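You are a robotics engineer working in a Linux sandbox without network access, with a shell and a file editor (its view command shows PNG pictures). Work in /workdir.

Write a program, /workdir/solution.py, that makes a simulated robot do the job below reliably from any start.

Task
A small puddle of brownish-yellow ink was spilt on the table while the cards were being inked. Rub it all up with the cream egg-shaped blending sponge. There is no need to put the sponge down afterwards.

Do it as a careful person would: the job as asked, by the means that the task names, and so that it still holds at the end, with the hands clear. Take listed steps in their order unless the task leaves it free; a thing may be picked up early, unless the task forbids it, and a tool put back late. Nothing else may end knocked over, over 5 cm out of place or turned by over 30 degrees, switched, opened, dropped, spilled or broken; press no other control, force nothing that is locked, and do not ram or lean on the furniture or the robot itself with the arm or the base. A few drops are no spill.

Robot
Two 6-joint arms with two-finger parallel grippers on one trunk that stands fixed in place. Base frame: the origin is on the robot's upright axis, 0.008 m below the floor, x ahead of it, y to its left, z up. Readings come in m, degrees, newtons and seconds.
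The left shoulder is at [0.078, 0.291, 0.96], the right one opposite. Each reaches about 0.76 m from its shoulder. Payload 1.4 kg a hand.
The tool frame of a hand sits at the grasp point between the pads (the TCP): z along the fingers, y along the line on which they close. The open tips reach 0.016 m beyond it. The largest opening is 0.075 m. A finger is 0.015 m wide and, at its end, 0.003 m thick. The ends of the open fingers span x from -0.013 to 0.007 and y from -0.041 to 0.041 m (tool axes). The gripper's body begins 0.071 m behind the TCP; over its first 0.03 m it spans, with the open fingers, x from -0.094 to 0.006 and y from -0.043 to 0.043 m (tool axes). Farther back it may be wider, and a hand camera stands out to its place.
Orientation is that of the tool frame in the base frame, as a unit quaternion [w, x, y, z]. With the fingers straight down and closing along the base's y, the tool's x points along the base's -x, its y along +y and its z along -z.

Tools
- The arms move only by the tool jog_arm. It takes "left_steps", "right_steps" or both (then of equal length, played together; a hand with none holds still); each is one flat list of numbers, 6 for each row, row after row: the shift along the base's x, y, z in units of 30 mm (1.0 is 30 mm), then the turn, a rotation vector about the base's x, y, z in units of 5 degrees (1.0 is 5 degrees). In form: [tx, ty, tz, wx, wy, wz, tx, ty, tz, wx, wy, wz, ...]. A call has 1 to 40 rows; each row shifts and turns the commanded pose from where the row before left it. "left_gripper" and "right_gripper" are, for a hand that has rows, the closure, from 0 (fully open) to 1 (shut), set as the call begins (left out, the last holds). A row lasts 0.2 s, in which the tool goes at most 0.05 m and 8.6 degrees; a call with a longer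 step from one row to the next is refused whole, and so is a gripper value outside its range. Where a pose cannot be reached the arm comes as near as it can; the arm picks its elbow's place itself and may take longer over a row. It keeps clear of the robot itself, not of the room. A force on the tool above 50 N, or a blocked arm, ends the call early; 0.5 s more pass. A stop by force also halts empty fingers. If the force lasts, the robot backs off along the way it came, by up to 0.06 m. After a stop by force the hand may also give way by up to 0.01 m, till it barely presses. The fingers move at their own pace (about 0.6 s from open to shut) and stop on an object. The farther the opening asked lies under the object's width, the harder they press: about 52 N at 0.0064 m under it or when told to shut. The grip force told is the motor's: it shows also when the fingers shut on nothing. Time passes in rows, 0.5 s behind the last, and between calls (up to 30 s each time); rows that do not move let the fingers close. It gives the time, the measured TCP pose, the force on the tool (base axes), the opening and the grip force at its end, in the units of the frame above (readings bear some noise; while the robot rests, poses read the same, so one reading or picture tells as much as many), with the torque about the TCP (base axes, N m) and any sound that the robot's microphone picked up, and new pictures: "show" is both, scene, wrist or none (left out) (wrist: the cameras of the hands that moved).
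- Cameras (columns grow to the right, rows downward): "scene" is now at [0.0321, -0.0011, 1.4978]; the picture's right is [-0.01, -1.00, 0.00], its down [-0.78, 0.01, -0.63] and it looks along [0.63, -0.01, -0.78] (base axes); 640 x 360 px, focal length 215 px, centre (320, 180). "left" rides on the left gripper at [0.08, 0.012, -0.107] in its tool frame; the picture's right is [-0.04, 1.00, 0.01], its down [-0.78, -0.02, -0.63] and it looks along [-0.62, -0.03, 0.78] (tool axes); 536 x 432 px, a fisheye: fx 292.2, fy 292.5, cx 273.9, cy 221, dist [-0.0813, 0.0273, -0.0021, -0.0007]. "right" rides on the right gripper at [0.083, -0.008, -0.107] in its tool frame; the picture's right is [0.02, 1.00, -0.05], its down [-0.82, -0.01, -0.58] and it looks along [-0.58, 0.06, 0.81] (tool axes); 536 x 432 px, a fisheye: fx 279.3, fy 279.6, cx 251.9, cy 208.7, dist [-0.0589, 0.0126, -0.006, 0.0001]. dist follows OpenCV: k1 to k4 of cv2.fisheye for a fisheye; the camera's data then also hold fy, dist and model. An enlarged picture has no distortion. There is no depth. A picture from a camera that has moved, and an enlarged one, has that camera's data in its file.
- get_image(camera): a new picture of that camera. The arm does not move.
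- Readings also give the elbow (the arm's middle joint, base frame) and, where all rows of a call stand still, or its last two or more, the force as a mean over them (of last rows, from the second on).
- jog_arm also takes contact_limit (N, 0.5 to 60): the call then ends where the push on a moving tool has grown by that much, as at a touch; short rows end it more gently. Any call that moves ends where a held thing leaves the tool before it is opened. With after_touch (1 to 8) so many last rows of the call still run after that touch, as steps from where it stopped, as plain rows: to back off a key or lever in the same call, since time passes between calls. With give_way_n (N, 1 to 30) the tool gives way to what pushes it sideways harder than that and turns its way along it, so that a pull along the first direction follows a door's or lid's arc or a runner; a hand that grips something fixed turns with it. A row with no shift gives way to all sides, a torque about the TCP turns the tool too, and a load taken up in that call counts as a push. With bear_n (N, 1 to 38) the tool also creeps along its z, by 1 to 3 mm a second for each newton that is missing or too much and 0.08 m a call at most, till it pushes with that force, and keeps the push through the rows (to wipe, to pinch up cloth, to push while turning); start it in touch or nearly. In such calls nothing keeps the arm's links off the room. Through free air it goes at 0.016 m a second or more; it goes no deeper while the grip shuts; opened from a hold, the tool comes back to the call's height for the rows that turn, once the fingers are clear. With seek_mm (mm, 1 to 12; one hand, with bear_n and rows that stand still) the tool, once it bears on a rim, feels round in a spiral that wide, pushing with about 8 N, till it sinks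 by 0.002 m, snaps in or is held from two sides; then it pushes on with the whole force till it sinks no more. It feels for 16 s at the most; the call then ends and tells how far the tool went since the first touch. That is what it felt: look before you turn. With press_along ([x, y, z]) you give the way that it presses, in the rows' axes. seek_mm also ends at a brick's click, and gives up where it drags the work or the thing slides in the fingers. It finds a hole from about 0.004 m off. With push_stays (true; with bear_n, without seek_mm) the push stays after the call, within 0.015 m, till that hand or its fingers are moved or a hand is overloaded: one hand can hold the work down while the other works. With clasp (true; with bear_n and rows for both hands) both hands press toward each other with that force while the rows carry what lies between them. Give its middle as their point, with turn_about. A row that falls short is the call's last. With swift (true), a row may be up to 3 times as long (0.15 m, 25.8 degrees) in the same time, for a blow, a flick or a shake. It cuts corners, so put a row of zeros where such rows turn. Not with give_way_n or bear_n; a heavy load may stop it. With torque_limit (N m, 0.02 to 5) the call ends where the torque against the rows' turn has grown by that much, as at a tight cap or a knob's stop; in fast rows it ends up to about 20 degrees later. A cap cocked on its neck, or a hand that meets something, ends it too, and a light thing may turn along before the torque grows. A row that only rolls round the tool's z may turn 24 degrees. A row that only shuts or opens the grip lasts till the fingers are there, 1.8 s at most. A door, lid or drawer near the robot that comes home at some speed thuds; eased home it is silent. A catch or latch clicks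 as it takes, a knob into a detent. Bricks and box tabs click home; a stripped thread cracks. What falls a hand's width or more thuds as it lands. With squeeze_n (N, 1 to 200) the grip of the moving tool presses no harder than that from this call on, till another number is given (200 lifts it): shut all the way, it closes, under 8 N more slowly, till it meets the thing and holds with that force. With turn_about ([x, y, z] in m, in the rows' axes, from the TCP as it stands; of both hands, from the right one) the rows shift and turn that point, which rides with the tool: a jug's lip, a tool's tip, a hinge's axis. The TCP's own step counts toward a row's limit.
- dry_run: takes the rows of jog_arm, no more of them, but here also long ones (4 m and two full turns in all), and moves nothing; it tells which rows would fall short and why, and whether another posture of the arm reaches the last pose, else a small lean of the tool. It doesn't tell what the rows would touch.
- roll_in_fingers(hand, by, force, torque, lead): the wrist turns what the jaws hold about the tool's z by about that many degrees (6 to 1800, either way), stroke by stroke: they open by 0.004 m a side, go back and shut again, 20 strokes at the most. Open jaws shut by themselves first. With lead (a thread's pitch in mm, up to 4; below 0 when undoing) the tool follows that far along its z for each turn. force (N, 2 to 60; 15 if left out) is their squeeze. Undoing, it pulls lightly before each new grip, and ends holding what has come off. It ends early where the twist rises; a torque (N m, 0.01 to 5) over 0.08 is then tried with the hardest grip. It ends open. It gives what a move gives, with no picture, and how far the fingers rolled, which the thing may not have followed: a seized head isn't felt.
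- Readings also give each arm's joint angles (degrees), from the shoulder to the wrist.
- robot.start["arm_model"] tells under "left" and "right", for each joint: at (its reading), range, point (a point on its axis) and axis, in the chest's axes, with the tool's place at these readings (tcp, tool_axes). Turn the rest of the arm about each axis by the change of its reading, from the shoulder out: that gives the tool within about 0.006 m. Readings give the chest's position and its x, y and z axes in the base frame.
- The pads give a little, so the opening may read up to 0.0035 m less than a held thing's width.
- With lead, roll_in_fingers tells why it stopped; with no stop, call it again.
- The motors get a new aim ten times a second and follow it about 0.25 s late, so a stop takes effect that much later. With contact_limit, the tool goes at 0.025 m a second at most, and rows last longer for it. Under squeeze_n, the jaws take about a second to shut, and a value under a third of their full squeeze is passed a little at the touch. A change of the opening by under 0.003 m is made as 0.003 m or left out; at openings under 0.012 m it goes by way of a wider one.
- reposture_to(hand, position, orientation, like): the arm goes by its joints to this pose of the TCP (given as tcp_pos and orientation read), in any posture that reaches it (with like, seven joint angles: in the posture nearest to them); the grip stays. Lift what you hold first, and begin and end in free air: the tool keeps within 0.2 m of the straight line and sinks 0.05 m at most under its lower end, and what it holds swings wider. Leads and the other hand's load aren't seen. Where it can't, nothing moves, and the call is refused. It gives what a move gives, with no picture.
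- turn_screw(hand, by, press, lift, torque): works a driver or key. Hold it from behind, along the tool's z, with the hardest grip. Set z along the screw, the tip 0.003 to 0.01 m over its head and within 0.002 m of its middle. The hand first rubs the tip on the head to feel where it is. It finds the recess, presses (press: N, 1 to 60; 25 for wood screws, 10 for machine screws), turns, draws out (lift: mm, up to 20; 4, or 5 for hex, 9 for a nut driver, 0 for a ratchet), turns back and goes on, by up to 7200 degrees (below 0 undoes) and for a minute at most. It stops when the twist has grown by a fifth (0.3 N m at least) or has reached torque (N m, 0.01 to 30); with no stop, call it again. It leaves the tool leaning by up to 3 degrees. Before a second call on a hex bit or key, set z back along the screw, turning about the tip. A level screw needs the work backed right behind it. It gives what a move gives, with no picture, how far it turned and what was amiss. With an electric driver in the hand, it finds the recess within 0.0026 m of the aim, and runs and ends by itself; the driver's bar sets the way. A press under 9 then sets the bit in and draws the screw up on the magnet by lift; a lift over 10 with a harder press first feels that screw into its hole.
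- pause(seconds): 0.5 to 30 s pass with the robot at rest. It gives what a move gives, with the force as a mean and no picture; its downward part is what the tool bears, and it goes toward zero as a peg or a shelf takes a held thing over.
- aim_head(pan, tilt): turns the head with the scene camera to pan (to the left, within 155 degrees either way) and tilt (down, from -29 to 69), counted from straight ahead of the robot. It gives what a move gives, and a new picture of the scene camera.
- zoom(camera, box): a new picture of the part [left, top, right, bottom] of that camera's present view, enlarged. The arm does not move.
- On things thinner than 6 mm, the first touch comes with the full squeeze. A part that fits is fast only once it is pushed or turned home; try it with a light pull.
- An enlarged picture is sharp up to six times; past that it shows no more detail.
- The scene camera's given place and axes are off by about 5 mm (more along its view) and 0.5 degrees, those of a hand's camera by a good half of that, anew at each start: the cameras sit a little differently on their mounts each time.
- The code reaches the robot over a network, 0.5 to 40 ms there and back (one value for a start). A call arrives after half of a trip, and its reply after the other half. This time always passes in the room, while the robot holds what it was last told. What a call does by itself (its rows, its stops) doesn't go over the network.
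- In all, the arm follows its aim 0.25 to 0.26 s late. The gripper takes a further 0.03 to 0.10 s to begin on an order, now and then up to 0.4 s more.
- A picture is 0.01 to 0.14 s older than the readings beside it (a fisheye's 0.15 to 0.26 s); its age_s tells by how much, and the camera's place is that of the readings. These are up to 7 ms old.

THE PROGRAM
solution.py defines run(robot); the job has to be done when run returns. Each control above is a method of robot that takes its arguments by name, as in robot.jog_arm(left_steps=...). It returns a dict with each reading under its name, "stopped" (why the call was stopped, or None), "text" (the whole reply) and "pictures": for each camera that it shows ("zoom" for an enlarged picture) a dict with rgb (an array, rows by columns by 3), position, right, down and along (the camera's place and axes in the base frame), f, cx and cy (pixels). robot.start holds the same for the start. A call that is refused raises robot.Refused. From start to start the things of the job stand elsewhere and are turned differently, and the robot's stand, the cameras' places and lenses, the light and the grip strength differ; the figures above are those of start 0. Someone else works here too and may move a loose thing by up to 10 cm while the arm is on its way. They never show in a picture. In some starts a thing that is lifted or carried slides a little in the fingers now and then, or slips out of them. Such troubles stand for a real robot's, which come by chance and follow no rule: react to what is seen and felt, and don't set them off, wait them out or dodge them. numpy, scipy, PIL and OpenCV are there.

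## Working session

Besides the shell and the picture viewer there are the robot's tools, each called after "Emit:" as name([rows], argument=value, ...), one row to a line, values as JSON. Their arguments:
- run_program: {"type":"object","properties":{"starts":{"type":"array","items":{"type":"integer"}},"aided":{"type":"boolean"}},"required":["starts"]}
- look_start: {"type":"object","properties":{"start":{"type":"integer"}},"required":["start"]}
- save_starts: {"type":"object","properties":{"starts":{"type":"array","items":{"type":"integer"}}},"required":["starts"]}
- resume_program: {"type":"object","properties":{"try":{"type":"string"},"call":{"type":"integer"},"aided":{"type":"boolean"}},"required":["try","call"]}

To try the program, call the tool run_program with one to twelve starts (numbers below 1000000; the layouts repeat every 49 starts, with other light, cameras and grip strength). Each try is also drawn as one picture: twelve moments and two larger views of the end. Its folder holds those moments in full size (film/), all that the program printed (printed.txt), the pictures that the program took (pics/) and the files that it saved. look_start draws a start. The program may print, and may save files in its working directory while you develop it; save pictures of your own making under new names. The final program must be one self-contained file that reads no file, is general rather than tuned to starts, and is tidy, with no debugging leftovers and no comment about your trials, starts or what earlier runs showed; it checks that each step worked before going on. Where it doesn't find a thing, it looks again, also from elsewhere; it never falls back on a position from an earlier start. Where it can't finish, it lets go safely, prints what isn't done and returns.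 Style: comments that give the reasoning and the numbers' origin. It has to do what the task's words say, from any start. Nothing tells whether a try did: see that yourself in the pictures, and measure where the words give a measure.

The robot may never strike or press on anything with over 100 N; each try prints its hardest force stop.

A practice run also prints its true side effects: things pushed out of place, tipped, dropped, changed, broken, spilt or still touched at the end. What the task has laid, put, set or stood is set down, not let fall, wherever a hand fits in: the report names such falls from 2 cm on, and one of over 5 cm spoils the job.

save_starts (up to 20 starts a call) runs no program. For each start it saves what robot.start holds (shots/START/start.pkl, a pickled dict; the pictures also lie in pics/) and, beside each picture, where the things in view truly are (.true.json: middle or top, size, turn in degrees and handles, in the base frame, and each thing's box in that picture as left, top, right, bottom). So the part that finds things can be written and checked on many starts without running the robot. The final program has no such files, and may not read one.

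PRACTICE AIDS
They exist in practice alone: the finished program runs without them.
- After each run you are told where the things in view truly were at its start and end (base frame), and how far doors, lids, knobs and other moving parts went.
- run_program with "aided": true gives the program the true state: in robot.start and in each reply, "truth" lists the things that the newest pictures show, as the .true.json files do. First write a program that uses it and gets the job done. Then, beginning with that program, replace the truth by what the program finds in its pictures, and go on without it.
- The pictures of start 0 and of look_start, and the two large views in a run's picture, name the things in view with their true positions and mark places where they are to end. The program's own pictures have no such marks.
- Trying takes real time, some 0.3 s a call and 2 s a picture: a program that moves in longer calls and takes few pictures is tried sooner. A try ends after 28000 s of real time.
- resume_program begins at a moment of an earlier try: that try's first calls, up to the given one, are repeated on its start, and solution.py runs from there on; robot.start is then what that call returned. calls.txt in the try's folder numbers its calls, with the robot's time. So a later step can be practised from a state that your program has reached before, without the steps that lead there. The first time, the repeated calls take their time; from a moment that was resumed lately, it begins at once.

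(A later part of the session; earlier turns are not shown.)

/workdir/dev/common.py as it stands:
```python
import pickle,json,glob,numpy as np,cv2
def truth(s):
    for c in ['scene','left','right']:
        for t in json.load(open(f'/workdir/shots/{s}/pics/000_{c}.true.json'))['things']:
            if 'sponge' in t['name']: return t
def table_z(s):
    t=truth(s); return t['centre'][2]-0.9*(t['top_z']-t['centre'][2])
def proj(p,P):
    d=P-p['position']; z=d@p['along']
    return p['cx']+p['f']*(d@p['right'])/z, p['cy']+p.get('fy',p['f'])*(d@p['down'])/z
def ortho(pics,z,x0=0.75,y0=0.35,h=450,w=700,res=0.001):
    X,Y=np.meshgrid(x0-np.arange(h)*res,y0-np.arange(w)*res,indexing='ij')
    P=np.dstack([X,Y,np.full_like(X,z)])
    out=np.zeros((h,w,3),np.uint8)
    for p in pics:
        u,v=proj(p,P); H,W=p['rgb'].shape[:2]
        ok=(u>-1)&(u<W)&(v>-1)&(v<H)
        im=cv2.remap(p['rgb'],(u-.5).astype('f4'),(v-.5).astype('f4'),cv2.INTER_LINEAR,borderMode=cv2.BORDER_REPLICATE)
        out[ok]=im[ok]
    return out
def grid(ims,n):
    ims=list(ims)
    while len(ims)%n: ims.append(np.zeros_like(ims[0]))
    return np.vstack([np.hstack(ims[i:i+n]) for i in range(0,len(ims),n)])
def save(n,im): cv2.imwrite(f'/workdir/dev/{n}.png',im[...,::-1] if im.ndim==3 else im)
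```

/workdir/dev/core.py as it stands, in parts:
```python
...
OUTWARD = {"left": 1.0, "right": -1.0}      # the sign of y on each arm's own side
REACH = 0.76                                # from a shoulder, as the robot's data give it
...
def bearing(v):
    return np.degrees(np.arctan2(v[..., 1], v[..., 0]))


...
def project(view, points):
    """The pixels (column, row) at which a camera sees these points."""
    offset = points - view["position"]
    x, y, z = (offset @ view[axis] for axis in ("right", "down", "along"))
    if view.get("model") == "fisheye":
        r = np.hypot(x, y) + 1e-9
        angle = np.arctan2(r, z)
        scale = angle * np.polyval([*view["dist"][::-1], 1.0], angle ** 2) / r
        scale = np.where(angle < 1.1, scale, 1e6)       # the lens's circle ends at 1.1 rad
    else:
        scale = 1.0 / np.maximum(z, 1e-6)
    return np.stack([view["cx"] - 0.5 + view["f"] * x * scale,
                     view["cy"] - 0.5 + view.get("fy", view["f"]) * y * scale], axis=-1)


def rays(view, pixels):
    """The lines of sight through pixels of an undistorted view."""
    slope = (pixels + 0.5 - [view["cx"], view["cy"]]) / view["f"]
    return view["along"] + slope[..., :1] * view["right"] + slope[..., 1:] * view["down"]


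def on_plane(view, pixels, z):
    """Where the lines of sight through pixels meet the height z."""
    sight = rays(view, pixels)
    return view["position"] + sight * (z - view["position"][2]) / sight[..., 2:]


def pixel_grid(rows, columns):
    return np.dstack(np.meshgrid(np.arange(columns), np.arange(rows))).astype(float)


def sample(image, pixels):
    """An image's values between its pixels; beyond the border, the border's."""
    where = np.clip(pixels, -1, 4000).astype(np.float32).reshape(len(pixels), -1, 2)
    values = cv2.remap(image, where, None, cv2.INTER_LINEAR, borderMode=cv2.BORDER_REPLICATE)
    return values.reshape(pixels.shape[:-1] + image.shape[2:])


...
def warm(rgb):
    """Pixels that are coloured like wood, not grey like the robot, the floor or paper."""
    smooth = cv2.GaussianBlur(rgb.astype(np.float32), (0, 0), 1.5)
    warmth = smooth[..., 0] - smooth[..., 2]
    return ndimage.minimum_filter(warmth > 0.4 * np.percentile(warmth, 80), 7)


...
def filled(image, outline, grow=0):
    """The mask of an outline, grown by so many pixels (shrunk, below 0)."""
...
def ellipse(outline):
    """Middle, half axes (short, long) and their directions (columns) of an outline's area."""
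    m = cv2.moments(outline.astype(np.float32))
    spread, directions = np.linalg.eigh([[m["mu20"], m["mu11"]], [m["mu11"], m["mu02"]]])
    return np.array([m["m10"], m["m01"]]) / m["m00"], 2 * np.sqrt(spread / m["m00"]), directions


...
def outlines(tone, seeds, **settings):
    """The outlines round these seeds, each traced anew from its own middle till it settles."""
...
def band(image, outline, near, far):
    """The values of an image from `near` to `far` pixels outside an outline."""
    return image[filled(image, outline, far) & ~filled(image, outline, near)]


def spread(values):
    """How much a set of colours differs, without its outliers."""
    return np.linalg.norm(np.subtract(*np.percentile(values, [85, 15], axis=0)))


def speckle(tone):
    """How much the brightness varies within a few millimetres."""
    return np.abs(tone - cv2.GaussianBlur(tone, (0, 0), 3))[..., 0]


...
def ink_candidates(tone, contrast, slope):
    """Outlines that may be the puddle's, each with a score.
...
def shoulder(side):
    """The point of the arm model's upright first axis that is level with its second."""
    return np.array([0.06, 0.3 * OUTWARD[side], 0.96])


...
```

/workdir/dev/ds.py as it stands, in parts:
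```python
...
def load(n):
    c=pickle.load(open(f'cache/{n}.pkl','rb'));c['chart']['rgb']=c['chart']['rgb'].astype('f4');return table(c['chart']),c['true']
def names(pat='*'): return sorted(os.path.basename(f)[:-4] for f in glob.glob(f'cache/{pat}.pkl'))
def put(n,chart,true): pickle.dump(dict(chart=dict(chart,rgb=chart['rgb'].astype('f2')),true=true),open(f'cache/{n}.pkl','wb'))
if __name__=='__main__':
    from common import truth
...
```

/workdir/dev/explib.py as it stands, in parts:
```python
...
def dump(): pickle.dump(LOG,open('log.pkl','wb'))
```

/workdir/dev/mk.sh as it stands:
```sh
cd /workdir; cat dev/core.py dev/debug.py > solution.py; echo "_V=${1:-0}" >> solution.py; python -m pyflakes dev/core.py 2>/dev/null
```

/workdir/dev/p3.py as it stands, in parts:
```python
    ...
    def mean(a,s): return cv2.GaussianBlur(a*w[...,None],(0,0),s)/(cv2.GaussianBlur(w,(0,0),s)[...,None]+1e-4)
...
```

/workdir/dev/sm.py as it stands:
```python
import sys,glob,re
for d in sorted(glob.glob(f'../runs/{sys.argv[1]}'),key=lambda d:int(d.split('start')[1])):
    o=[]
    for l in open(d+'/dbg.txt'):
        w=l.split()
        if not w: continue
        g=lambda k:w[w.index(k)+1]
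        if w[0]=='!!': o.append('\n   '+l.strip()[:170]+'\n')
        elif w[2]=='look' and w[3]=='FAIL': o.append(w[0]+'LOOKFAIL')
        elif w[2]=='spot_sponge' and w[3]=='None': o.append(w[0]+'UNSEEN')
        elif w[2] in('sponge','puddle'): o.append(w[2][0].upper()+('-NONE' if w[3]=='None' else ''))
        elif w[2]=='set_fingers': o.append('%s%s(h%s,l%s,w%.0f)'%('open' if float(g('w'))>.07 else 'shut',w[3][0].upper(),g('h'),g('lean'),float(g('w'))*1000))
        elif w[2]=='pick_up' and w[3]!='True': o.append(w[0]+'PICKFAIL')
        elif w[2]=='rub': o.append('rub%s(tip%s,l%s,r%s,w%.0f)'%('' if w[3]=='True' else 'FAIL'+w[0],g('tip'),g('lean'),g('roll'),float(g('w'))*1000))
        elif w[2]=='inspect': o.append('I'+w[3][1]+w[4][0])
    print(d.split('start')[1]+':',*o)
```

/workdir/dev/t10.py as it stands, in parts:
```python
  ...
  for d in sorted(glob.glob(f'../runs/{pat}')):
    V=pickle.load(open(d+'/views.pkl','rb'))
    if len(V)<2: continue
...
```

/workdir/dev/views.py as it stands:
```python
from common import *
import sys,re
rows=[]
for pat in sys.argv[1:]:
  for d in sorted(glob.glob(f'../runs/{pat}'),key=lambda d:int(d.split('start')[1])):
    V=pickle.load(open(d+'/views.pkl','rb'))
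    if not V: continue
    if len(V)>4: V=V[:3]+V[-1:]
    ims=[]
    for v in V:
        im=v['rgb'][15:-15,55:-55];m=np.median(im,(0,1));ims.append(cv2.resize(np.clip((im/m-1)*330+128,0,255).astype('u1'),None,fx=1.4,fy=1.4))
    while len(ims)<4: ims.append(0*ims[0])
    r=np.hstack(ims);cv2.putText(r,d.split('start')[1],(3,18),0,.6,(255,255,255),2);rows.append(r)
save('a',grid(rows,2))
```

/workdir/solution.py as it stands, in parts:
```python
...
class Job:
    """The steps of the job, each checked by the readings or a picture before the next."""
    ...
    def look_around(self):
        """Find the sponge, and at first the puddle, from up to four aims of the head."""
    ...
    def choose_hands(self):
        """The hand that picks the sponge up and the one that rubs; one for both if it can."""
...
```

```bash
cd /workdir/dev && python sm.py '019*' | sed -E 's/rub\([^)]*\)/rub/g; s/\(h[^)]*\)//g' | tr -d '\n' | sed -E 's/([0-9]{3}:)/\n\1/g'; echo; python views.py '019*'; grep -B3 -A3 FAIL ../runs/018_start413/dbg.txt | cut -c1-200
```

```text
442:    !! BLIND {'sponge': 1, 'puddle': 2} S P shutR openR shutL rub IFT rub IFT rub IFF openL
444:    !! BLIND {'sponge': 3, 'puddle': 0} P S shutR openR shutL rub IFT rub IFT rub IFF openL
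449:    !! BLIND {'sponge': 1, 'puddle': 2} S P shutR rub IFT rub IFT rub IFF openR
455:    !! BLIND {'sponge': 1, 'puddle': 0} P S shutR rub IFT rub IFT rub IFF openR
458:    !! BLIND {'sponge': 1, 'puddle': 2} S P shutR openR shutL rub IFT rub IFT rub IFF openL
462:    !! BLIND {'sponge': 1, 'puddle': 0} P S shutL rub IFT rub IFT rub IFF openL
465:    !! BLIND {'sponge': 1, 'puddle': 0} P S shutR openR shutL rub IFT rub IFT rub IFF openL
467:    !! BLIND {'sponge': 1, 'puddle': 0} P S shutL rub IFT rub IFT rub IFF openL
471:    !! BLIND {'sponge': 3, 'puddle': 0} P S shutL rub IFT rub IFT rub IFF openL
474:    !! BLIND {'sponge': 1, 'puddle': 2} S P shutR openR shutL rub IFT rub IFT rub IFF openL
476:    !! BLIND {'sponge': 1, 'puddle': 2} S P shutL rub IFT rub IFT rub IFF openL
479:    !! BLIND {'sponge': 1, 'puddle': 2} S P shutL rub IFT rub IFT rub IFF openL
#14 23.0 choose_hands ['left', 'left', 2.1, 2.3, 5.9, inf]
#17 31.2 look ok q0.48 z 0.9136 shift [ -4.   6. -10.] turn [ 1.9  0.7 -0.2] | left place [ 0.545 -0.04   0.991] h 77.3 tip 59.8 lean 43 roll -33 span 0.508 w 0.0750
#17 31.2 spot_sponge [ 0.54  -0.043  0.934] h-85 r0.0207 sl1.25 rg0.025 truth [0.545, -0.053, 0.934]
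#20 34.6 look FAIL q0.30 z 0.9136 shift [ -4.   6. -10.] turn [ 1.9  0.7 -0.2] | left place [ 0.539 -0.043  0.952] h 38.2 tip 23.8 lean 40 roll -32 span 0.505 w 0.0750
#20 34.6 spot_sponge [ 0.54  -0.043  0.934] h-82 r0.0202 sl1.22 rg0.019 truth [0.545, -0.053, 0.934]
#23 46.2 set_fingers left place [ 0.541 -0.044  0.938] h 24.5 tip 12.1 lean 41 roll -32 span 0.497 w 0.0076
#24 47.1 pick_up True left place [ 0.542 -0.045  0.951] h 37.4 tip 24.9 lean 42 roll -33 span 0.501 w 0.0076
```

View /workdir/dev/a.png

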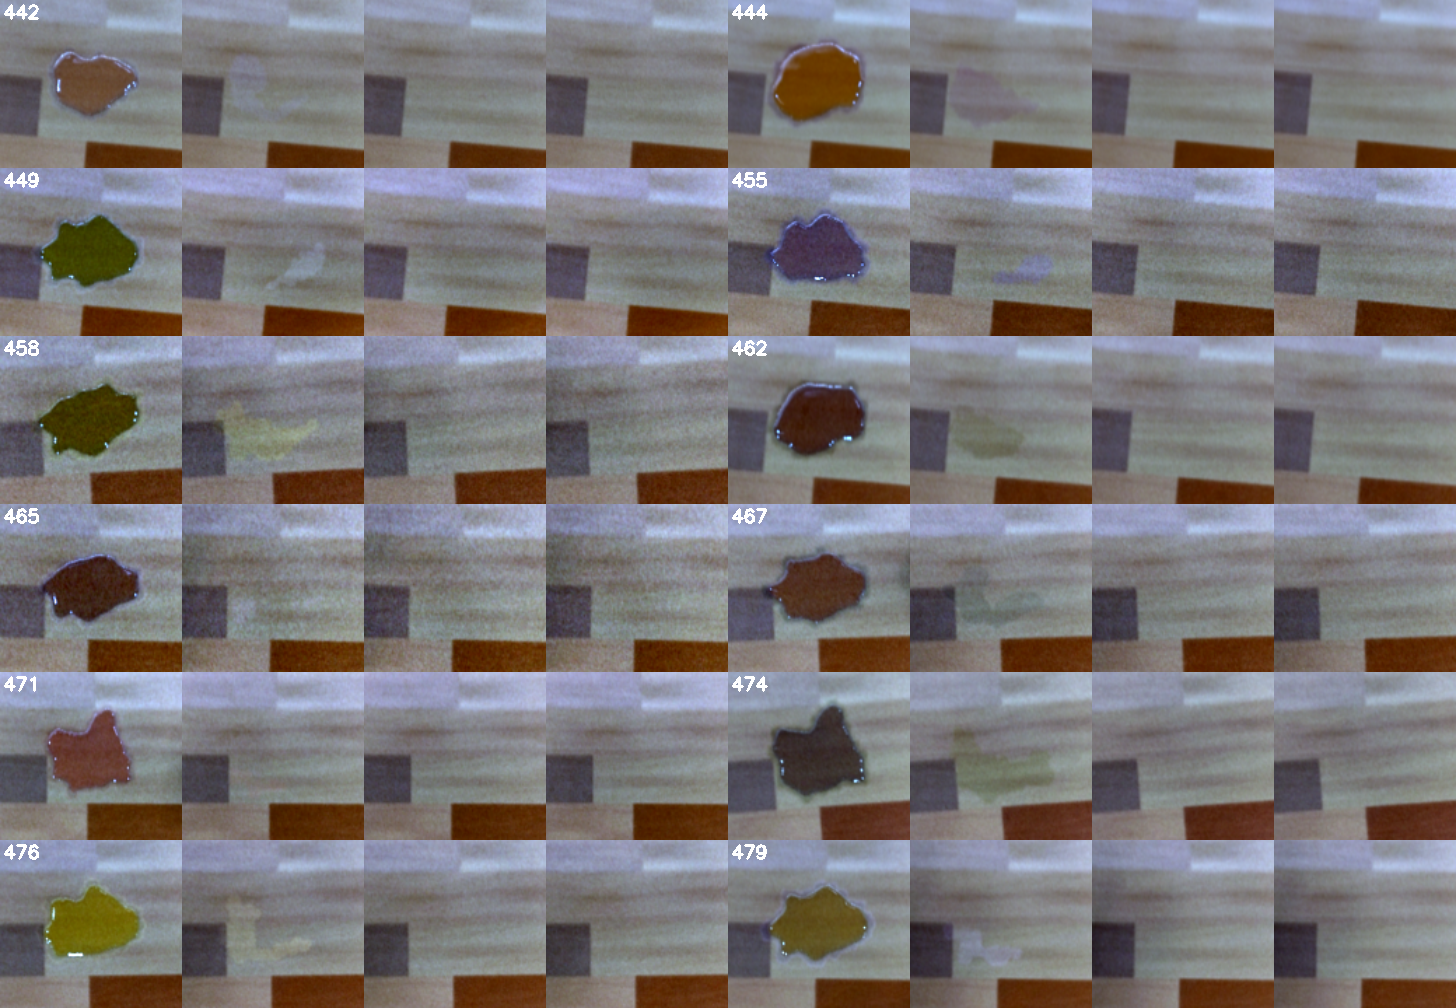

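```bash
cd /workdir && sh dev/mk.sh 0; cat >> solution.py <<'E'

def _clean(s):
    s.look_around();s.choose_hands()
Job.clean=_clean
E
```

```text
(no output)
```

Emit:
run_program(starts=[490,492,493,497,500,501,511,520,521,539,541,542], aided=true)

```text
start 490: the program ran to its end; ended at 31 s after 16 calls; force stops 0; side effects: none; picture: runs/020_start490/film.png
truly, at the start (base frame, m): egg-shaped blending sponge middle [0.42, 0.012, 0.849]; hello stamp middle [0.546, -0.461, 0.843], turned -118.0 degrees; thanks stamp middle [0.613, -0.508, 0.843], turned -26.0 degrees; brown powdered gift tag middle [0.569, -0.548, 0.831], turned -88.0 degrees; foam-taped card layer middle [0.717, -0.278, 0.833], turned -93.0 degrees; clear piercing ruler middle [0.718, -0.287, 0.835], turned -164.0 degrees; black ink pad lid middle [0.732, -0.445, 0.845], turned -89.0 degrees; black ink pad middle [0.732, -0.445, 0.84], turned -89.0 degrees; grey powdered gift tag middle [0.585, -0.632, 0.831], turned -72.0 degrees; watercolour card middle [0.67, -0.605, 0.832], turned -46.0 degrees; white twine middle [0.807, -0.173, 0.833]; black tweezers middle [0.846, -0.269, 0.837], turned -117.0 degrees
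truly, at the end (base frame, m): egg-shaped blending sponge middle [0.42, 0.012, 0.849]; hello stamp middle [0.546, -0.461, 0.843], turned -118.0 degrees; brown powdered gift tag middle [0.569, -0.548, 0.831], turned -88.0 degrees; thanks stamp middle [0.613, -0.508, 0.843], turned -26.0 degrees; grey powdered gift tag middle [0.585, -0.632, 0.831], turned -72.0 degrees

start 492: the program ran to its end; ended at 24 s after 14 calls; force stops 0; side effects: none; picture: runs/020_start492/film.png
truly, at the start (base frame, m): egg-shaped blending sponge middle [0.521, -0.183, 0.958]
truly, at the end (base frame, m): egg-shaped blending sponge middle [0.521, -0.183, 0.958]

start 493: the program ran to its end; ended at 31 s after 16 calls; force stops 0; side effects: none; picture: runs/020_start493/film.png
truly, at the start (base frame, m): egg-shaped blending sponge middle [0.574, -0.117, 0.932]
truly, at the end (base frame, m): egg-shaped blending sponge middle [0.574, -0.117, 0.932]

start 497: the program ran to its end; ended at 30 s after 16 calls; force stops 0; side effects: none; picture: runs/020_start497/film.png
truly, at the start (base frame, m): egg-shaped blending sponge middle [0.417, -0.177, 0.847]
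truly, at the end (base frame, m): egg-shaped blending sponge middle [0.417, -0.177, 0.847]; hello stamp middle [0.548, -0.619, 0.841], turned -63.0 degrees; brown powdered gift tag middle [0.561, -0.669, 0.829], turned -98.0 degrees

start 500: the program ran to its end; ended at 31 s after 16 calls; force stops 0; side effects: none; picture: runs/020_start500/film.png
truly, at the start (base frame, m): egg-shaped blending sponge middle [0.544, -0.088, 0.827]
truly, at the end (base frame, m): egg-shaped blending sponge middle [0.544, -0.088, 0.827]; hello stamp middle [0.547, -0.562, 0.821], turned -108.0 degrees; grey powdered gift tag middle [0.5, -0.644, 0.809], turned -41.0 degrees; thanks stamp middle [0.616, -0.484, 0.821], turned -88.0 degrees

start 501: the program ran to its end; ended at 30 s after 16 calls; force stops 0; side effects: none; picture: runs/020_start501/film.png
truly, at the start (base frame, m): egg-shaped blending sponge middle [0.525, -0.111, 0.841]
truly, at the end (base frame, m): egg-shaped blending sponge middle [0.525, -0.111, 0.841]; hello stamp middle [0.586, -0.611, 0.835], turned -121.0 degrees; thanks stamp middle [0.625, -0.536, 0.835], turned -68.0 degrees

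start 511: the program ran to its end; ended at 31 s after 16 calls; force stops 0; side effects: none; picture: runs/020_start511/film.png
truly, at the start (base frame, m): egg-shaped blending sponge middle [0.545, -0.053, 0.934]
truly, at the end (base frame, m): egg-shaped blending sponge middle [0.545, -0.053, 0.934]

start 520: the program ran to its end; ended at 31 s after 16 calls; force stops 0; side effects: none; picture: runs/020_start520/film.png
truly, at the start (base frame, m): egg-shaped blending sponge middle [0.562, -0.053, 0.84]
truly, at the end (base frame, m): egg-shaped blending sponge middle [0.562, -0.053, 0.84]

start 521: the program ran to its end; ended at 31 s after 16 calls; force stops 0; side effects: none; picture: runs/020_start521/film.png
truly, at the start (base frame, m): egg-shaped blending sponge middle [0.358, -0.042, 0.84]
truly, at the end (base frame, m): egg-shaped blending sponge middle [0.358, -0.042, 0.84]; hello stamp middle [0.483, -0.522, 0.833], turned -107.0 degrees; thanks stamp middle [0.597, -0.508, 0.833], turned -51.0 degrees; brown powdered gift tag middle [0.584, -0.611, 0.822], turned -82.0 degrees

start 539: the program ran to its end; ended at 31 s after 16 calls; force stops 0; side effects: none; picture: runs/020_start539/film.png
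truly, at the start (base frame, m): egg-shaped blending sponge middle [0.42, 0.012, 0.849]
truly, at the end (base frame, m): egg-shaped blending sponge middle [0.42, 0.012, 0.849]; hello stamp middle [0.546, -0.461, 0.843], turned -118.0 degrees; brown powdered gift tag middle [0.569, -0.548, 0.831], turned -88.0 degrees; thanks stamp middle [0.613, -0.508, 0.843], turned -26.0 degrees; grey powdered gift tag middle [0.585, -0.632, 0.831], turned -72.0 degrees

start 541: the program ran to its end; ended at 23 s after 14 calls; force stops 0; side effects: none; picture: runs/020_start541/film.png
truly, at the start (base frame, m): egg-shaped blending sponge middle [0.521, -0.183, 0.958]
truly, at the end (base frame, m): egg-shaped blending sponge middle [0.521, -0.183, 0.958]

start 542: the program ran to its end; ended at 31 s after 16 calls; force stops 0; side effects: none; picture: runs/020_start542/film.png
truly, at the start (base frame, m): egg-shaped blending sponge middle [0.574, -0.117, 0.932]
truly, at the end (base frame, m): egg-shaped blending sponge middle [0.574, -0.117, 0.932]
```

Emit:
run_program(starts=[505,506,508,513,515,523,527,496,499,502,518,491], aided=true)

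```text
start 505: the program ran to its end; ended at 25 s after 15 calls; force stops 0; side effects: none; picture: runs/021_start505/film.png
truly, at the start (base frame, m): egg-shaped blending sponge middle [0.449, -0.119, 0.956]; hello stamp middle [0.668, -0.562, 0.949], turned -61.0 degrees
truly, at the end (base frame, m): egg-shaped blending sponge middle [0.449, -0.119, 0.956]; hello stamp middle [0.668, -0.562, 0.949], turned -61.0 degrees

start 506: the program ran to its end; ended at 29 s after 16 calls; force stops 0; side effects: none; picture: runs/021_start506/film.png
truly, at the start (base frame, m): egg-shaped blending sponge middle [0.641, -0.092, 0.835]; hello stamp middle [0.671, -0.493, 0.829], turned -119.0 degrees
truly, at the end (base frame, m): egg-shaped blending sponge middle [0.641, -0.092, 0.835]

start 508: the program ran to its end; ended at 25 s after 15 calls; force stops 0; side effects: none; picture: runs/021_start508/film.png
truly, at the start (base frame, m): egg-shaped blending sponge middle [0.579, -0.026, 0.945]; hello stamp middle [0.63, -0.462, 0.937], turned -35.0 degrees
truly, at the end (base frame, m): egg-shaped blending sponge middle [0.579, -0.026, 0.945]; hello stamp middle [0.63, -0.462, 0.937], turned -35.0 degrees

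start 513: the program ran to its end; ended at 31 s after 16 calls; force stops 0; side effects: none; picture: runs/021_start513/film.png
truly, at the start (base frame, m): egg-shaped blending sponge middle [0.619, -0.166, 0.923]; hello stamp middle [0.672, -0.526, 0.916], turned -140.0 degrees
truly, at the end (base frame, m): egg-shaped blending sponge middle [0.619, -0.166, 0.923]; hello stamp middle [0.672, -0.526, 0.916], turned -140.0 degrees

start 515: the program ran to its end; ended at 30 s after 16 calls; force stops 0; side effects: none; picture: runs/021_start515/film.png
truly, at the start (base frame, m): egg-shaped blending sponge middle [0.662, -0.163, 0.923]
truly, at the end (base frame, m): egg-shaped blending sponge middle [0.662, -0.163, 0.923]; hello stamp middle [0.621, -0.623, 0.916], turned -65.0 degrees

start 523: the program ran to its end; ended at 28 s after 16 calls; force stops 0; side effects: none; picture: runs/021_start523/film.png
truly, at the start (base frame, m): egg-shaped blending sponge middle [0.587, -0.083, 0.834]; hello stamp middle [0.663, -0.471, 0.828], turned -127.0 degrees
truly, at the end (base frame, m): egg-shaped blending sponge middle [0.587, -0.083, 0.834]

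start 527: the program ran to its end; ended at 31 s after 16 calls; force stops 0; side effects: none; picture: runs/021_start527/film.png
truly, at the start (base frame, m): egg-shaped blending sponge middle [0.544, -0.068, 0.919]; hello stamp middle [0.636, -0.562, 0.912], turned -133.0 degrees; thanks stamp middle [0.705, -0.48, 0.912], turned -91.0 degrees
truly, at the end (base frame, m): egg-shaped blending sponge middle [0.544, -0.068, 0.919]; hello stamp middle [0.636, -0.562, 0.912], turned -133.0 degrees

start 496: the program ran to its end; ended at 23 s after 14 calls; force stops 0; side effects: none; picture: runs/021_start496/film.png
truly, at the start (base frame, m): egg-shaped blending sponge middle [0.567, -0.107, 0.924]; hello stamp middle [0.581, -0.586, 0.917], turned -114.0 degrees; black fine-liner pen middle [0.669, 0.467, 0.909], turned -39.0 degrees
truly, at the end (base frame, m): egg-shaped blending sponge middle [0.567, -0.107, 0.924]; hello stamp middle [0.581, -0.586, 0.917], turned -114.0 degrees; black fine-liner pen middle [0.669, 0.467, 0.909], turned -39.0 degrees

start 499: the program ran to its end; ended at 30 s after 16 calls; force stops 0; side effects: none; picture: runs/021_start499/film.png
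truly, at the start (base frame, m): egg-shaped blending sponge middle [0.48, -0.1, 0.843]
truly, at the end (base frame, m): egg-shaped blending sponge middle [0.48, -0.1, 0.843]; hello stamp middle [0.541, -0.571, 0.836], turned -111.0 degrees

start 502: the program ran to its end; ended at 24 s after 14 calls; force stops 0; side effects: none; picture: runs/021_start502/film.png
truly, at the start (base frame, m): egg-shaped blending sponge middle [0.571, -0.053, 0.927]; hello stamp middle [0.577, -0.583, 0.92], turned -103.0 degrees; grey powdered gift tag middle [0.551, -0.689, 0.908], turned -71.0 degrees
truly, at the end (base frame, m): egg-shaped blending sponge middle [0.571, -0.053, 0.927]; hello stamp middle [0.577, -0.583, 0.92], turned -103.0 degrees; grey powdered gift tag middle [0.551, -0.689, 0.908], turned -71.0 degrees

start 518: the program ran to its end; ended at 24 s after 15 calls; force stops 0; side effects: none; picture: runs/021_start518/film.png
truly, at the start (base frame, m): egg-shaped blending sponge middle [0.389, -0.193, 0.96]; hello stamp middle [0.557, -0.672, 0.953], turned -106.0 degrees; black fine-liner pen middle [0.695, 0.479, 0.945], turned -89.0 degrees; brown powdered gift tag middle [0.563, -0.74, 0.94], turned -101.0 degrees
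truly, at the end (base frame, m): egg-shaped blending sponge middle [0.389, -0.193, 0.96]; hello stamp middle [0.557, -0.672, 0.953], turned -106.0 degrees; brown powdered gift tag middle [0.563, -0.74, 0.94], turned -101.0 degrees

start 491: the program ran to its end; ended at 24 s after 14 calls; force stops 0; side effects: none; picture: runs/021_start491/film.png
truly, at the start (base frame, m): egg-shaped blending sponge middle [0.457, -0.184, 0.962]; hello stamp middle [0.576, -0.585, 0.955], turned -85.0 degrees; grey powdered gift tag middle [0.558, -0.724, 0.941], turned -102.0 degrees; thanks stamp middle [0.641, -0.644, 0.955], turned -50.0 degrees
truly, at the end (base frame, m): egg-shaped blending sponge middle [0.457, -0.184, 0.962]; hello stamp middle [0.576, -0.585, 0.955], turned -85.0 degrees; grey powdered gift tag middle [0.558, -0.724, 0.941], turned -102.0 degrees; thanks stamp middle [0.641, -0.644, 0.955], turned -50.0 degrees
```

Emit:
run_program(starts=[546,549,550,554,555,557,560,562,564,569,570,572], aided=true)

```text
start 546: the program ran to its end; ended at 28 s after 16 calls; force stops 0; side effects: none; picture: runs/022_start546/film.png
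truly, at the start (base frame, m): egg-shaped blending sponge middle [0.417, -0.177, 0.847]; hello stamp middle [0.548, -0.619, 0.841], turned -63.0 degrees; brown powdered gift tag middle [0.561, -0.669, 0.829], turned -98.0 degrees; grey powdered gift tag middle [0.546, -0.712, 0.83], turned -130.0 degrees; thanks stamp middle [0.636, -0.554, 0.841], turned -104.0 degrees
truly, at the end (base frame, m): egg-shaped blending sponge middle [0.417, -0.177, 0.847]; hello stamp middle [0.548, -0.619, 0.841], turned -63.0 degrees

start 549: the program ran to its end; ended at 33 s after 30 calls; force stops 0; side effects: none; picture: runs/022_start549/film.png
truly, at the start (base frame, m): egg-shaped blending sponge middle [0.544, -0.088, 0.827]; hello stamp middle [0.547, -0.562, 0.821], turned -108.0 degrees; grey powdered gift tag middle [0.5, -0.644, 0.809], turned -41.0 degrees; thanks stamp middle [0.616, -0.484, 0.821], turned -88.0 degrees; brown powdered gift tag middle [0.581, -0.618, 0.809], turned -77.0 degrees
truly, at the end (base frame, m): egg-shaped blending sponge middle [0.544, -0.088, 0.827]; hello stamp middle [0.547, -0.562, 0.821], turned -108.0 degrees; grey powdered gift tag middle [0.5, -0.644, 0.809], turned -41.0 degrees; thanks stamp middle [0.616, -0.484, 0.821], turned -88.0 degrees; brown powdered gift tag middle [0.581, -0.618, 0.809], turned -77.0 degrees
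Not done: the puddle was not found within reach

start 550: the program ran to its end; ended at 31 s after 16 calls; force stops 0; side effects: none; picture: runs/022_start550/film.png
truly, at the start (base frame, m): egg-shaped blending sponge middle [0.525, -0.111, 0.841]
truly, at the end (base frame, m): egg-shaped blending sponge middle [0.525, -0.111, 0.841]; hello stamp middle [0.586, -0.611, 0.835], turned -121.0 degrees; thanks stamp middle [0.625, -0.536, 0.835], turned -68.0 degrees; grey powdered gift tag middle [0.548, -0.694, 0.824], turned -56.0 degrees

start 554: the program ran to its end; ended at 25 s after 15 calls; force stops 0; side effects: none; picture: runs/022_start554/film.png
truly, at the start (base frame, m): egg-shaped blending sponge middle [0.449, -0.119, 0.956]; hello stamp middle [0.668, -0.562, 0.949], turned -61.0 degrees
truly, at the end (base frame, m): egg-shaped blending sponge middle [0.449, -0.119, 0.956]

start 555: the program ran to its end; ended at 29 s after 16 calls; force stops 0; side effects: none; picture: runs/022_start555/film.png
truly, at the start (base frame, m): egg-shaped blending sponge middle [0.641, -0.092, 0.835]; hello stamp middle [0.671, -0.493, 0.829], turned -119.0 degrees
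truly, at the end (base frame, m): egg-shaped blending sponge middle [0.641, -0.092, 0.835]

start 557: the program ran to its end; ended at 25 s after 15 calls; force stops 0; side effects: none; picture: runs/022_start557/film.png
truly, at the start (base frame, m): egg-shaped blending sponge middle [0.579, -0.026, 0.945]; hello stamp middle [0.63, -0.462, 0.937], turned -35.0 degrees
truly, at the end (base frame, m): egg-shaped blending sponge middle [0.579, -0.026, 0.945]; hello stamp middle [0.63, -0.462, 0.937], turned -35.0 degrees

start 560: the program ran to its end; ended at 31 s after 16 calls; force stops 0; side effects: none; picture: runs/022_start560/film.png
truly, at the start (base frame, m): egg-shaped blending sponge middle [0.545, -0.053, 0.934]
truly, at the end (base frame, m): egg-shaped blending sponge middle [0.545, -0.053, 0.934]

start 562: the program ran to its end; ended at 31 s after 16 calls; force stops 0; side effects: none; picture: runs/022_start562/film.png
truly, at the start (base frame, m): egg-shaped blending sponge middle [0.619, -0.166, 0.923]; hello stamp middle [0.672, -0.526, 0.916], turned -140.0 degrees
truly, at the end (base frame, m): egg-shaped blending sponge middle [0.619, -0.166, 0.923]

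start 564: the program ran to its end; ended at 31 s after 16 calls; force stops 0; side effects: none; picture: runs/022_start564/film.png
truly, at the start (base frame, m): egg-shaped blending sponge middle [0.662, -0.163, 0.923]
truly, at the end (base frame, m): egg-shaped blending sponge middle [0.662, -0.163, 0.923]; hello stamp middle [0.621, -0.623, 0.916], turned -65.0 degrees

start 569: the program ran to its end; ended at 31 s after 16 calls; force stops 0; side effects: none; picture: runs/022_start569/film.png
truly, at the start (base frame, m): egg-shaped blending sponge middle [0.562, -0.053, 0.84]
truly, at the end (base frame, m): egg-shaped blending sponge middle [0.562, -0.053, 0.84]

start 570: the program ran to its end; ended at 27 s after 16 calls; force stops 0; side effects: none; picture: runs/022_start570/film.png
truly, at the start (base frame, m): egg-shaped blending sponge middle [0.358, -0.042, 0.84]; hello stamp middle [0.483, -0.522, 0.833], turned -107.0 degrees; thanks stamp middle [0.597, -0.508, 0.833], turned -51.0 degrees; brown powdered gift tag middle [0.584, -0.611, 0.822], turned -82.0 degrees; grey powdered gift tag middle [0.588, -0.648, 0.822], turned -147.0 degrees
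truly, at the end (base frame, m): egg-shaped blending sponge middle [0.358, -0.042, 0.84]; hello stamp middle [0.483, -0.522, 0.833], turned -107.0 degrees; thanks stamp middle [0.597, -0.508, 0.833], turned -51.0 degrees; brown powdered gift tag middle [0.584, -0.611, 0.822], turned -82.0 degrees

start 572: the program ran to its end; ended at 28 s after 16 calls; force stops 0; side effects: none; picture: runs/022_start572/film.png
truly, at the start (base frame, m): egg-shaped blending sponge middle [0.587, -0.083, 0.834]; hello stamp middle [0.663, -0.471, 0.828], turned -127.0 degrees
truly, at the end (base frame, m): egg-shaped blending sponge middle [0.587, -0.083, 0.834]
```

```bash
cd /workdir/dev && python ds.py && cat > t25.py <<'E'
import ds,sys
from common import *
from core import *
from multiprocessing import Pool
def f(n):
    t,_=ds.load(n)
    c=sorted(((s,ellipse(o)[0],o) for s,o in ink_candidates(t.tone,t.contrast,t.slope)),key=lambda x:-x[0])
    other=max([s for s,m,_ in c if np.linalg.norm(m-c[0][1])>40]+[0])
    return n,c[0][0],other,c[0][2]
if __name__=='__main__':
    with Pool(2) as p: R=p.map(f,ds.names())
    print('lowest',[(r[0],int(r[1]),int(r[2])) for r in sorted(R,key=lambda r:r[1])[:7]])
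    print('rivals',[(r[0],int(r[1]),int(r[2])) for r in sorted(R,key=lambda r:-r[2])[:5]])
    pickle.dump({r[0]:r[3] for r in R},open('ink_now.pkl','wb'))
    t,_=ds.load('022_549');im=np.ascontiguousarray(t.chart['rgb'].astype('u1'));raw=im.copy()
    for s,o in ink_candidates(t.tone,t.contrast,t.slope):
        cv2.polylines(im,[o.round().astype('i4')],True,(0,255,0),1);cv2.putText(im,'%.0f'%s,tuple(int(v) for v in o[0]),0,.5,(0,0,255),1)
    u,v=[r[3] for r in R if r[0]=='020_500'][0].mean(0).astype(int)
    c=lambda a:cv2.resize(a[v-57:v+57,u-57:u+57],(340,340),interpolation=cv2.INTER_CUBIC)
    e=c(raw).astype('f4');e=np.clip((e/np.median(e,(0,1))-1)*500+128,0,255).astype('u1')
    save('a',np.hstack([im,np.vstack([e,c(im)])]))
E
python t25.py
```

```text
134
lowest [('022_549', 5, 4), ('021_506', 38, 7), ('022_572', 44, 5), ('020_501', 48, 9), ('012_69', 49, 4), ('018_310', 54, 2), ('000_3', 57, 10)]
rivals [('021_527', 114, 30), ('021_513', 82, 27), ('000_23', 103, 24), ('018_410', 93, 18), ('018_415', 106, 18)]
```

View /workdir/dev/a.png

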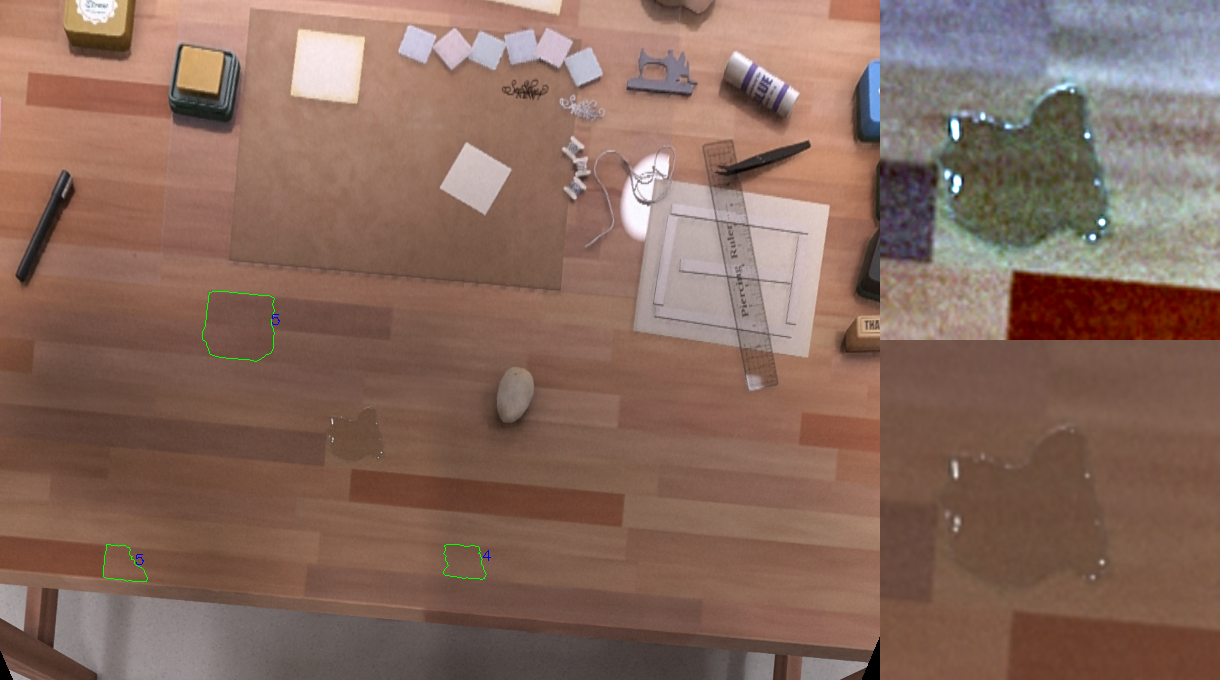

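```bash
cd /workdir/dev && cat > fade.py <<'E'
"""charts whose puddle is recoloured towards the wood: f<contrast*100>_<start>"""
import ds,os
from common import *
from core import *
for d in sorted(glob.glob('../runs/01[35]*')):
    n=d.split('/')[-1].replace('start','');t,tr=ds.load(n);V=pickle.load(open(d+'/views.pkl','rb'))
    a,b=(np.log(v['rgb']+8) for v in (V[0],V[-1]));o=V[0]['outline']
    ink=np.median(a[filled(a,o,-4)],0);wood=np.median(b[filled(a,o,0)],0)
    e=ink-b;alpha=np.clip(((a-b)*e).sum(2)/(e*e).sum(2),0,1)*filled(a,o,7);alpha=np.clip((alpha-.1)/.8,0,1);alpha[filled(a,o,-3)]=1
    P=t.chart['position']+rays(t.chart,pixel_grid(680,880));al=sample(alpha.astype('f4'),project(V[0],P))
    c=ink-wood;size=np.linalg.norm([c[1],2.5*(c[1]-c[0]),1.5*(c[2]-c[1])])
    for k in (.12,.06):
        rgb=np.exp(np.log(t.chart['rgb']+8)-al[...,None]*c*(1-k/size))-8
        ds.put('f%02d_%s'%(k*100,n[4:]),dict(t.chart,rgb=np.clip(rgb,0,255)),tr)
    print('%.2f'%size,end=' ')
E
python fade.py; cat > t26.py <<'E'
import ds,sys,time
from common import *
from core import *
from multiprocessing import Pool
NOW=pickle.load(open('ink_now.pkl','rb'));NOW['022_549']=NOW['020_500']
for n in list(NOW):
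    if n[:3] in('013','015'): NOW['f12'+n[3:]]=NOW['f06'+n[3:]]=NOW[n]
def f(n):
    t,_=ds.load(n);tone,contrast,slope=t.tone,t.contrast,t.slope;t0=time.time();z=table_z(int(n[4:])%49)
    seeds=pixel_grid(*(np.array(tone.shape[:2])//28-1)).reshape(-1,2)*28+28
    near=np.min([np.linalg.norm(on_plane(t.chart,seeds,z)-shoulder(s),axis=1) for s in OUTWARD],0)<REACH
    seeds=seeds[near&(sample(warm(t.chart['rgb']).astype('f4'),seeds)>.5)]
    marks=speckle(tone);g=tone[...,0];top=cv2.morphologyEx(g,cv2.MORPH_TOPHAT,np.ones((1,9)));out=[];seen=set()
    for outline, edges in outlines(tone, seeds, clear_edge=0.04, stiffness=0.012,evenness=0.05):
        m,half,_=ellipse(outline);key=tuple((m//3).astype(int))
        if key in seen or half[0]<14: continue
        seen.add(key)
        inside = filled(tone, outline, -4)
        lighter = np.median(tone[inside][:, 0]) - np.median(band(g, outline, 4, 12))
        if not -0.7 < lighter < 0.12: continue
        course = bearing(np.roll(outline, 3, axis=0) - outline) - np.degrees(np.arctan(slope))
        A,B=filled(tone,outline),filled(tone,NOW[n])
        out.append(dict(o=outline,edges=edges,sl=np.abs((course + 45) % 90 - 45) > 12,crowd=np.median(np.linalg.norm(band(contrast, outline, 10, 25), axis=1)),
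          marked=np.median(marks[inside]) / (np.median(band(marks, outline, 10, 25)) + 0.001),spread=spread(tone[inside]),outer=spread(band(tone, outline, 4, 16)),
          glint=band(top,outline,-4,4).max(),gl_out=np.percentile(band(top,outline,10,25),99),iou=(A&B).sum()/(A|B).sum(),half=half))
    return n,out,time.time()-t0
with Pool(2) as p: R=p.map(f,[n for n in ds.names() if n[:3]!='019'])
pickle.dump(R,open('inkc.pkl','wb'));print(np.mean([r[2] for r in R]))
E
timeout 570 python t26.py
```

```text
0.27 0.36 0.36 0.36 0.33 0.41 0.60 0.53 0.46 0.57 0.63 0.46 0.44 0.95 0.64 0.53 0.24 0.42 0.39 0.56 0.45 0.71 0.48 0.62 4.091281220492195
```

```bash
cd /workdir/dev && cat > t27.py <<'E'
from common import *
R=pickle.load(open('inkc.pkl','rb'))
def old(c,e1=.12,e2=.08):
    return np.mean(c['sl']*np.minimum(c['edges']/e1,1))*min(np.percentile(c['edges'],8)/e2,1)/((c['spread']+.06)*max(c['marked'],1))/((c['crowd']+.04)*max(c['outer']/.4,1))
S=dict(old=old,glint=lambda c:old(c)*np.clip(c['glint']/c['gl_out']/3,.3,1))
for k,s in S.items():
    print(k)
    for grp in ('0','f12','f06'):
        X=[(n,max([s(c) for c in C if c['iou']>.6]+[0]),max([s(c) for c in C if c['iou']<.2]+[0]),max(C,key=s)['iou']) for n,C,_ in R if n.startswith(grp)]
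        print(' ',grp,len(X),'true',[(x[0],int(x[1]),int(x[2])) for x in sorted(X,key=lambda x:x[1])[:5]],'rival',sorted(int(x[2]) for x in X)[-5:],'iou',np.sort([x[3] for x in X])[:4].round(2))
T=[max(C,key=lambda c:c['iou']) for n,C,_ in R if n[0]=='0'];F=[max([c for c in C if c['iou']<.2],key=old) for n,C,_ in R if n[0]=='0']
for X in (T,F): print(np.percentile([[c['glint'],c['gl_out'],c['glint']/c['gl_out'],c['spread'],c['marked'],*c['half']] for c in X],[0,5,50,95,100],axis=0).round(2).T.tolist())
E
python t27.py
```

```text
old
  0 122 true [('020_520', 20, 20), ('020_490', 26, 24), ('022_549', 35, 23), ('015_198', 38, 5), ('021_506', 38, 20)] rival [43, 49, 49, 57, 57] iou [0.   0.62 0.64 0.85]
  f12 24 true [('f12_198', 0, 5), ('f12_202', 22, 21), ('f12_210', 23, 28), ('f12_217', 24, 9), ('f12_127', 26, 17)] rival [30, 31, 33, 33, 34] iou [0.   0.   0.01 0.46]
  f06 24 true [('f06_198', 0, 7), ('f06_210', 15, 28), ('f06_212', 18, 20), ('f06_207', 18, 21), ('f06_217', 20, 9)] rival [30, 31, 33, 33, 34] iou [0. 0. 0. 0.]
glint
  0 122 true [('020_520', 20, 17), ('020_490', 26, 18), ('022_549', 35, 18), ('015_198', 37, 5), ('021_506', 38, 19)] rival [33, 34, 34, 37, 43] iou [0.62 0.64 0.85 0.89]
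  f12 24 true [('f12_198', 0, 5), ('f12_202', 22, 10), ('f12_210', 23, 28), ('f12_217', 24, 8), ('f12_127', 26, 13)] rival [23, 28, 30, 33, 34] iou [0.   0.   0.01 0.46]
  f06 24 true [('f06_198', 0, 7), ('f06_210', 15, 28), ('f06_212', 18, 17), ('f06_207', 18, 13), ('f06_217', 20, 9)] rival [23, 28, 30, 33, 34] iou [0.   0.   0.34 0.47]
[[0.11, 0.16, 0.32, 0.6, 0.7], [0.01, 0.01, 0.02, 0.03, 0.08], [2.94, 7.71, 19.33, 44.14, 55.4], [0.04, 0.05, 0.07, 0.09, 0.1], [0.29, 0.37, 0.51, 0.79, 0.89], [14.34, 19.93, 22.26, 24.96, 25.75], [26.55, 27.64, 29.82, 31.58, 32.14]]
[[0.01, 0.03, 0.1, 0.29, 0.78], [0.01, 0.02, 0.05, 0.16, 0.32], [0.33, 0.89, 2.01, 5.19, 11.3], [0.02, 0.04, 0.07, 0.1, 0.12], [0.1, 0.17, 0.71, 1.74, 3.13], [14.05, 14.39, 18.1, 33.17, 36.19], [15.98, 18.17, 25.76, 45.32, 56.51]]
```

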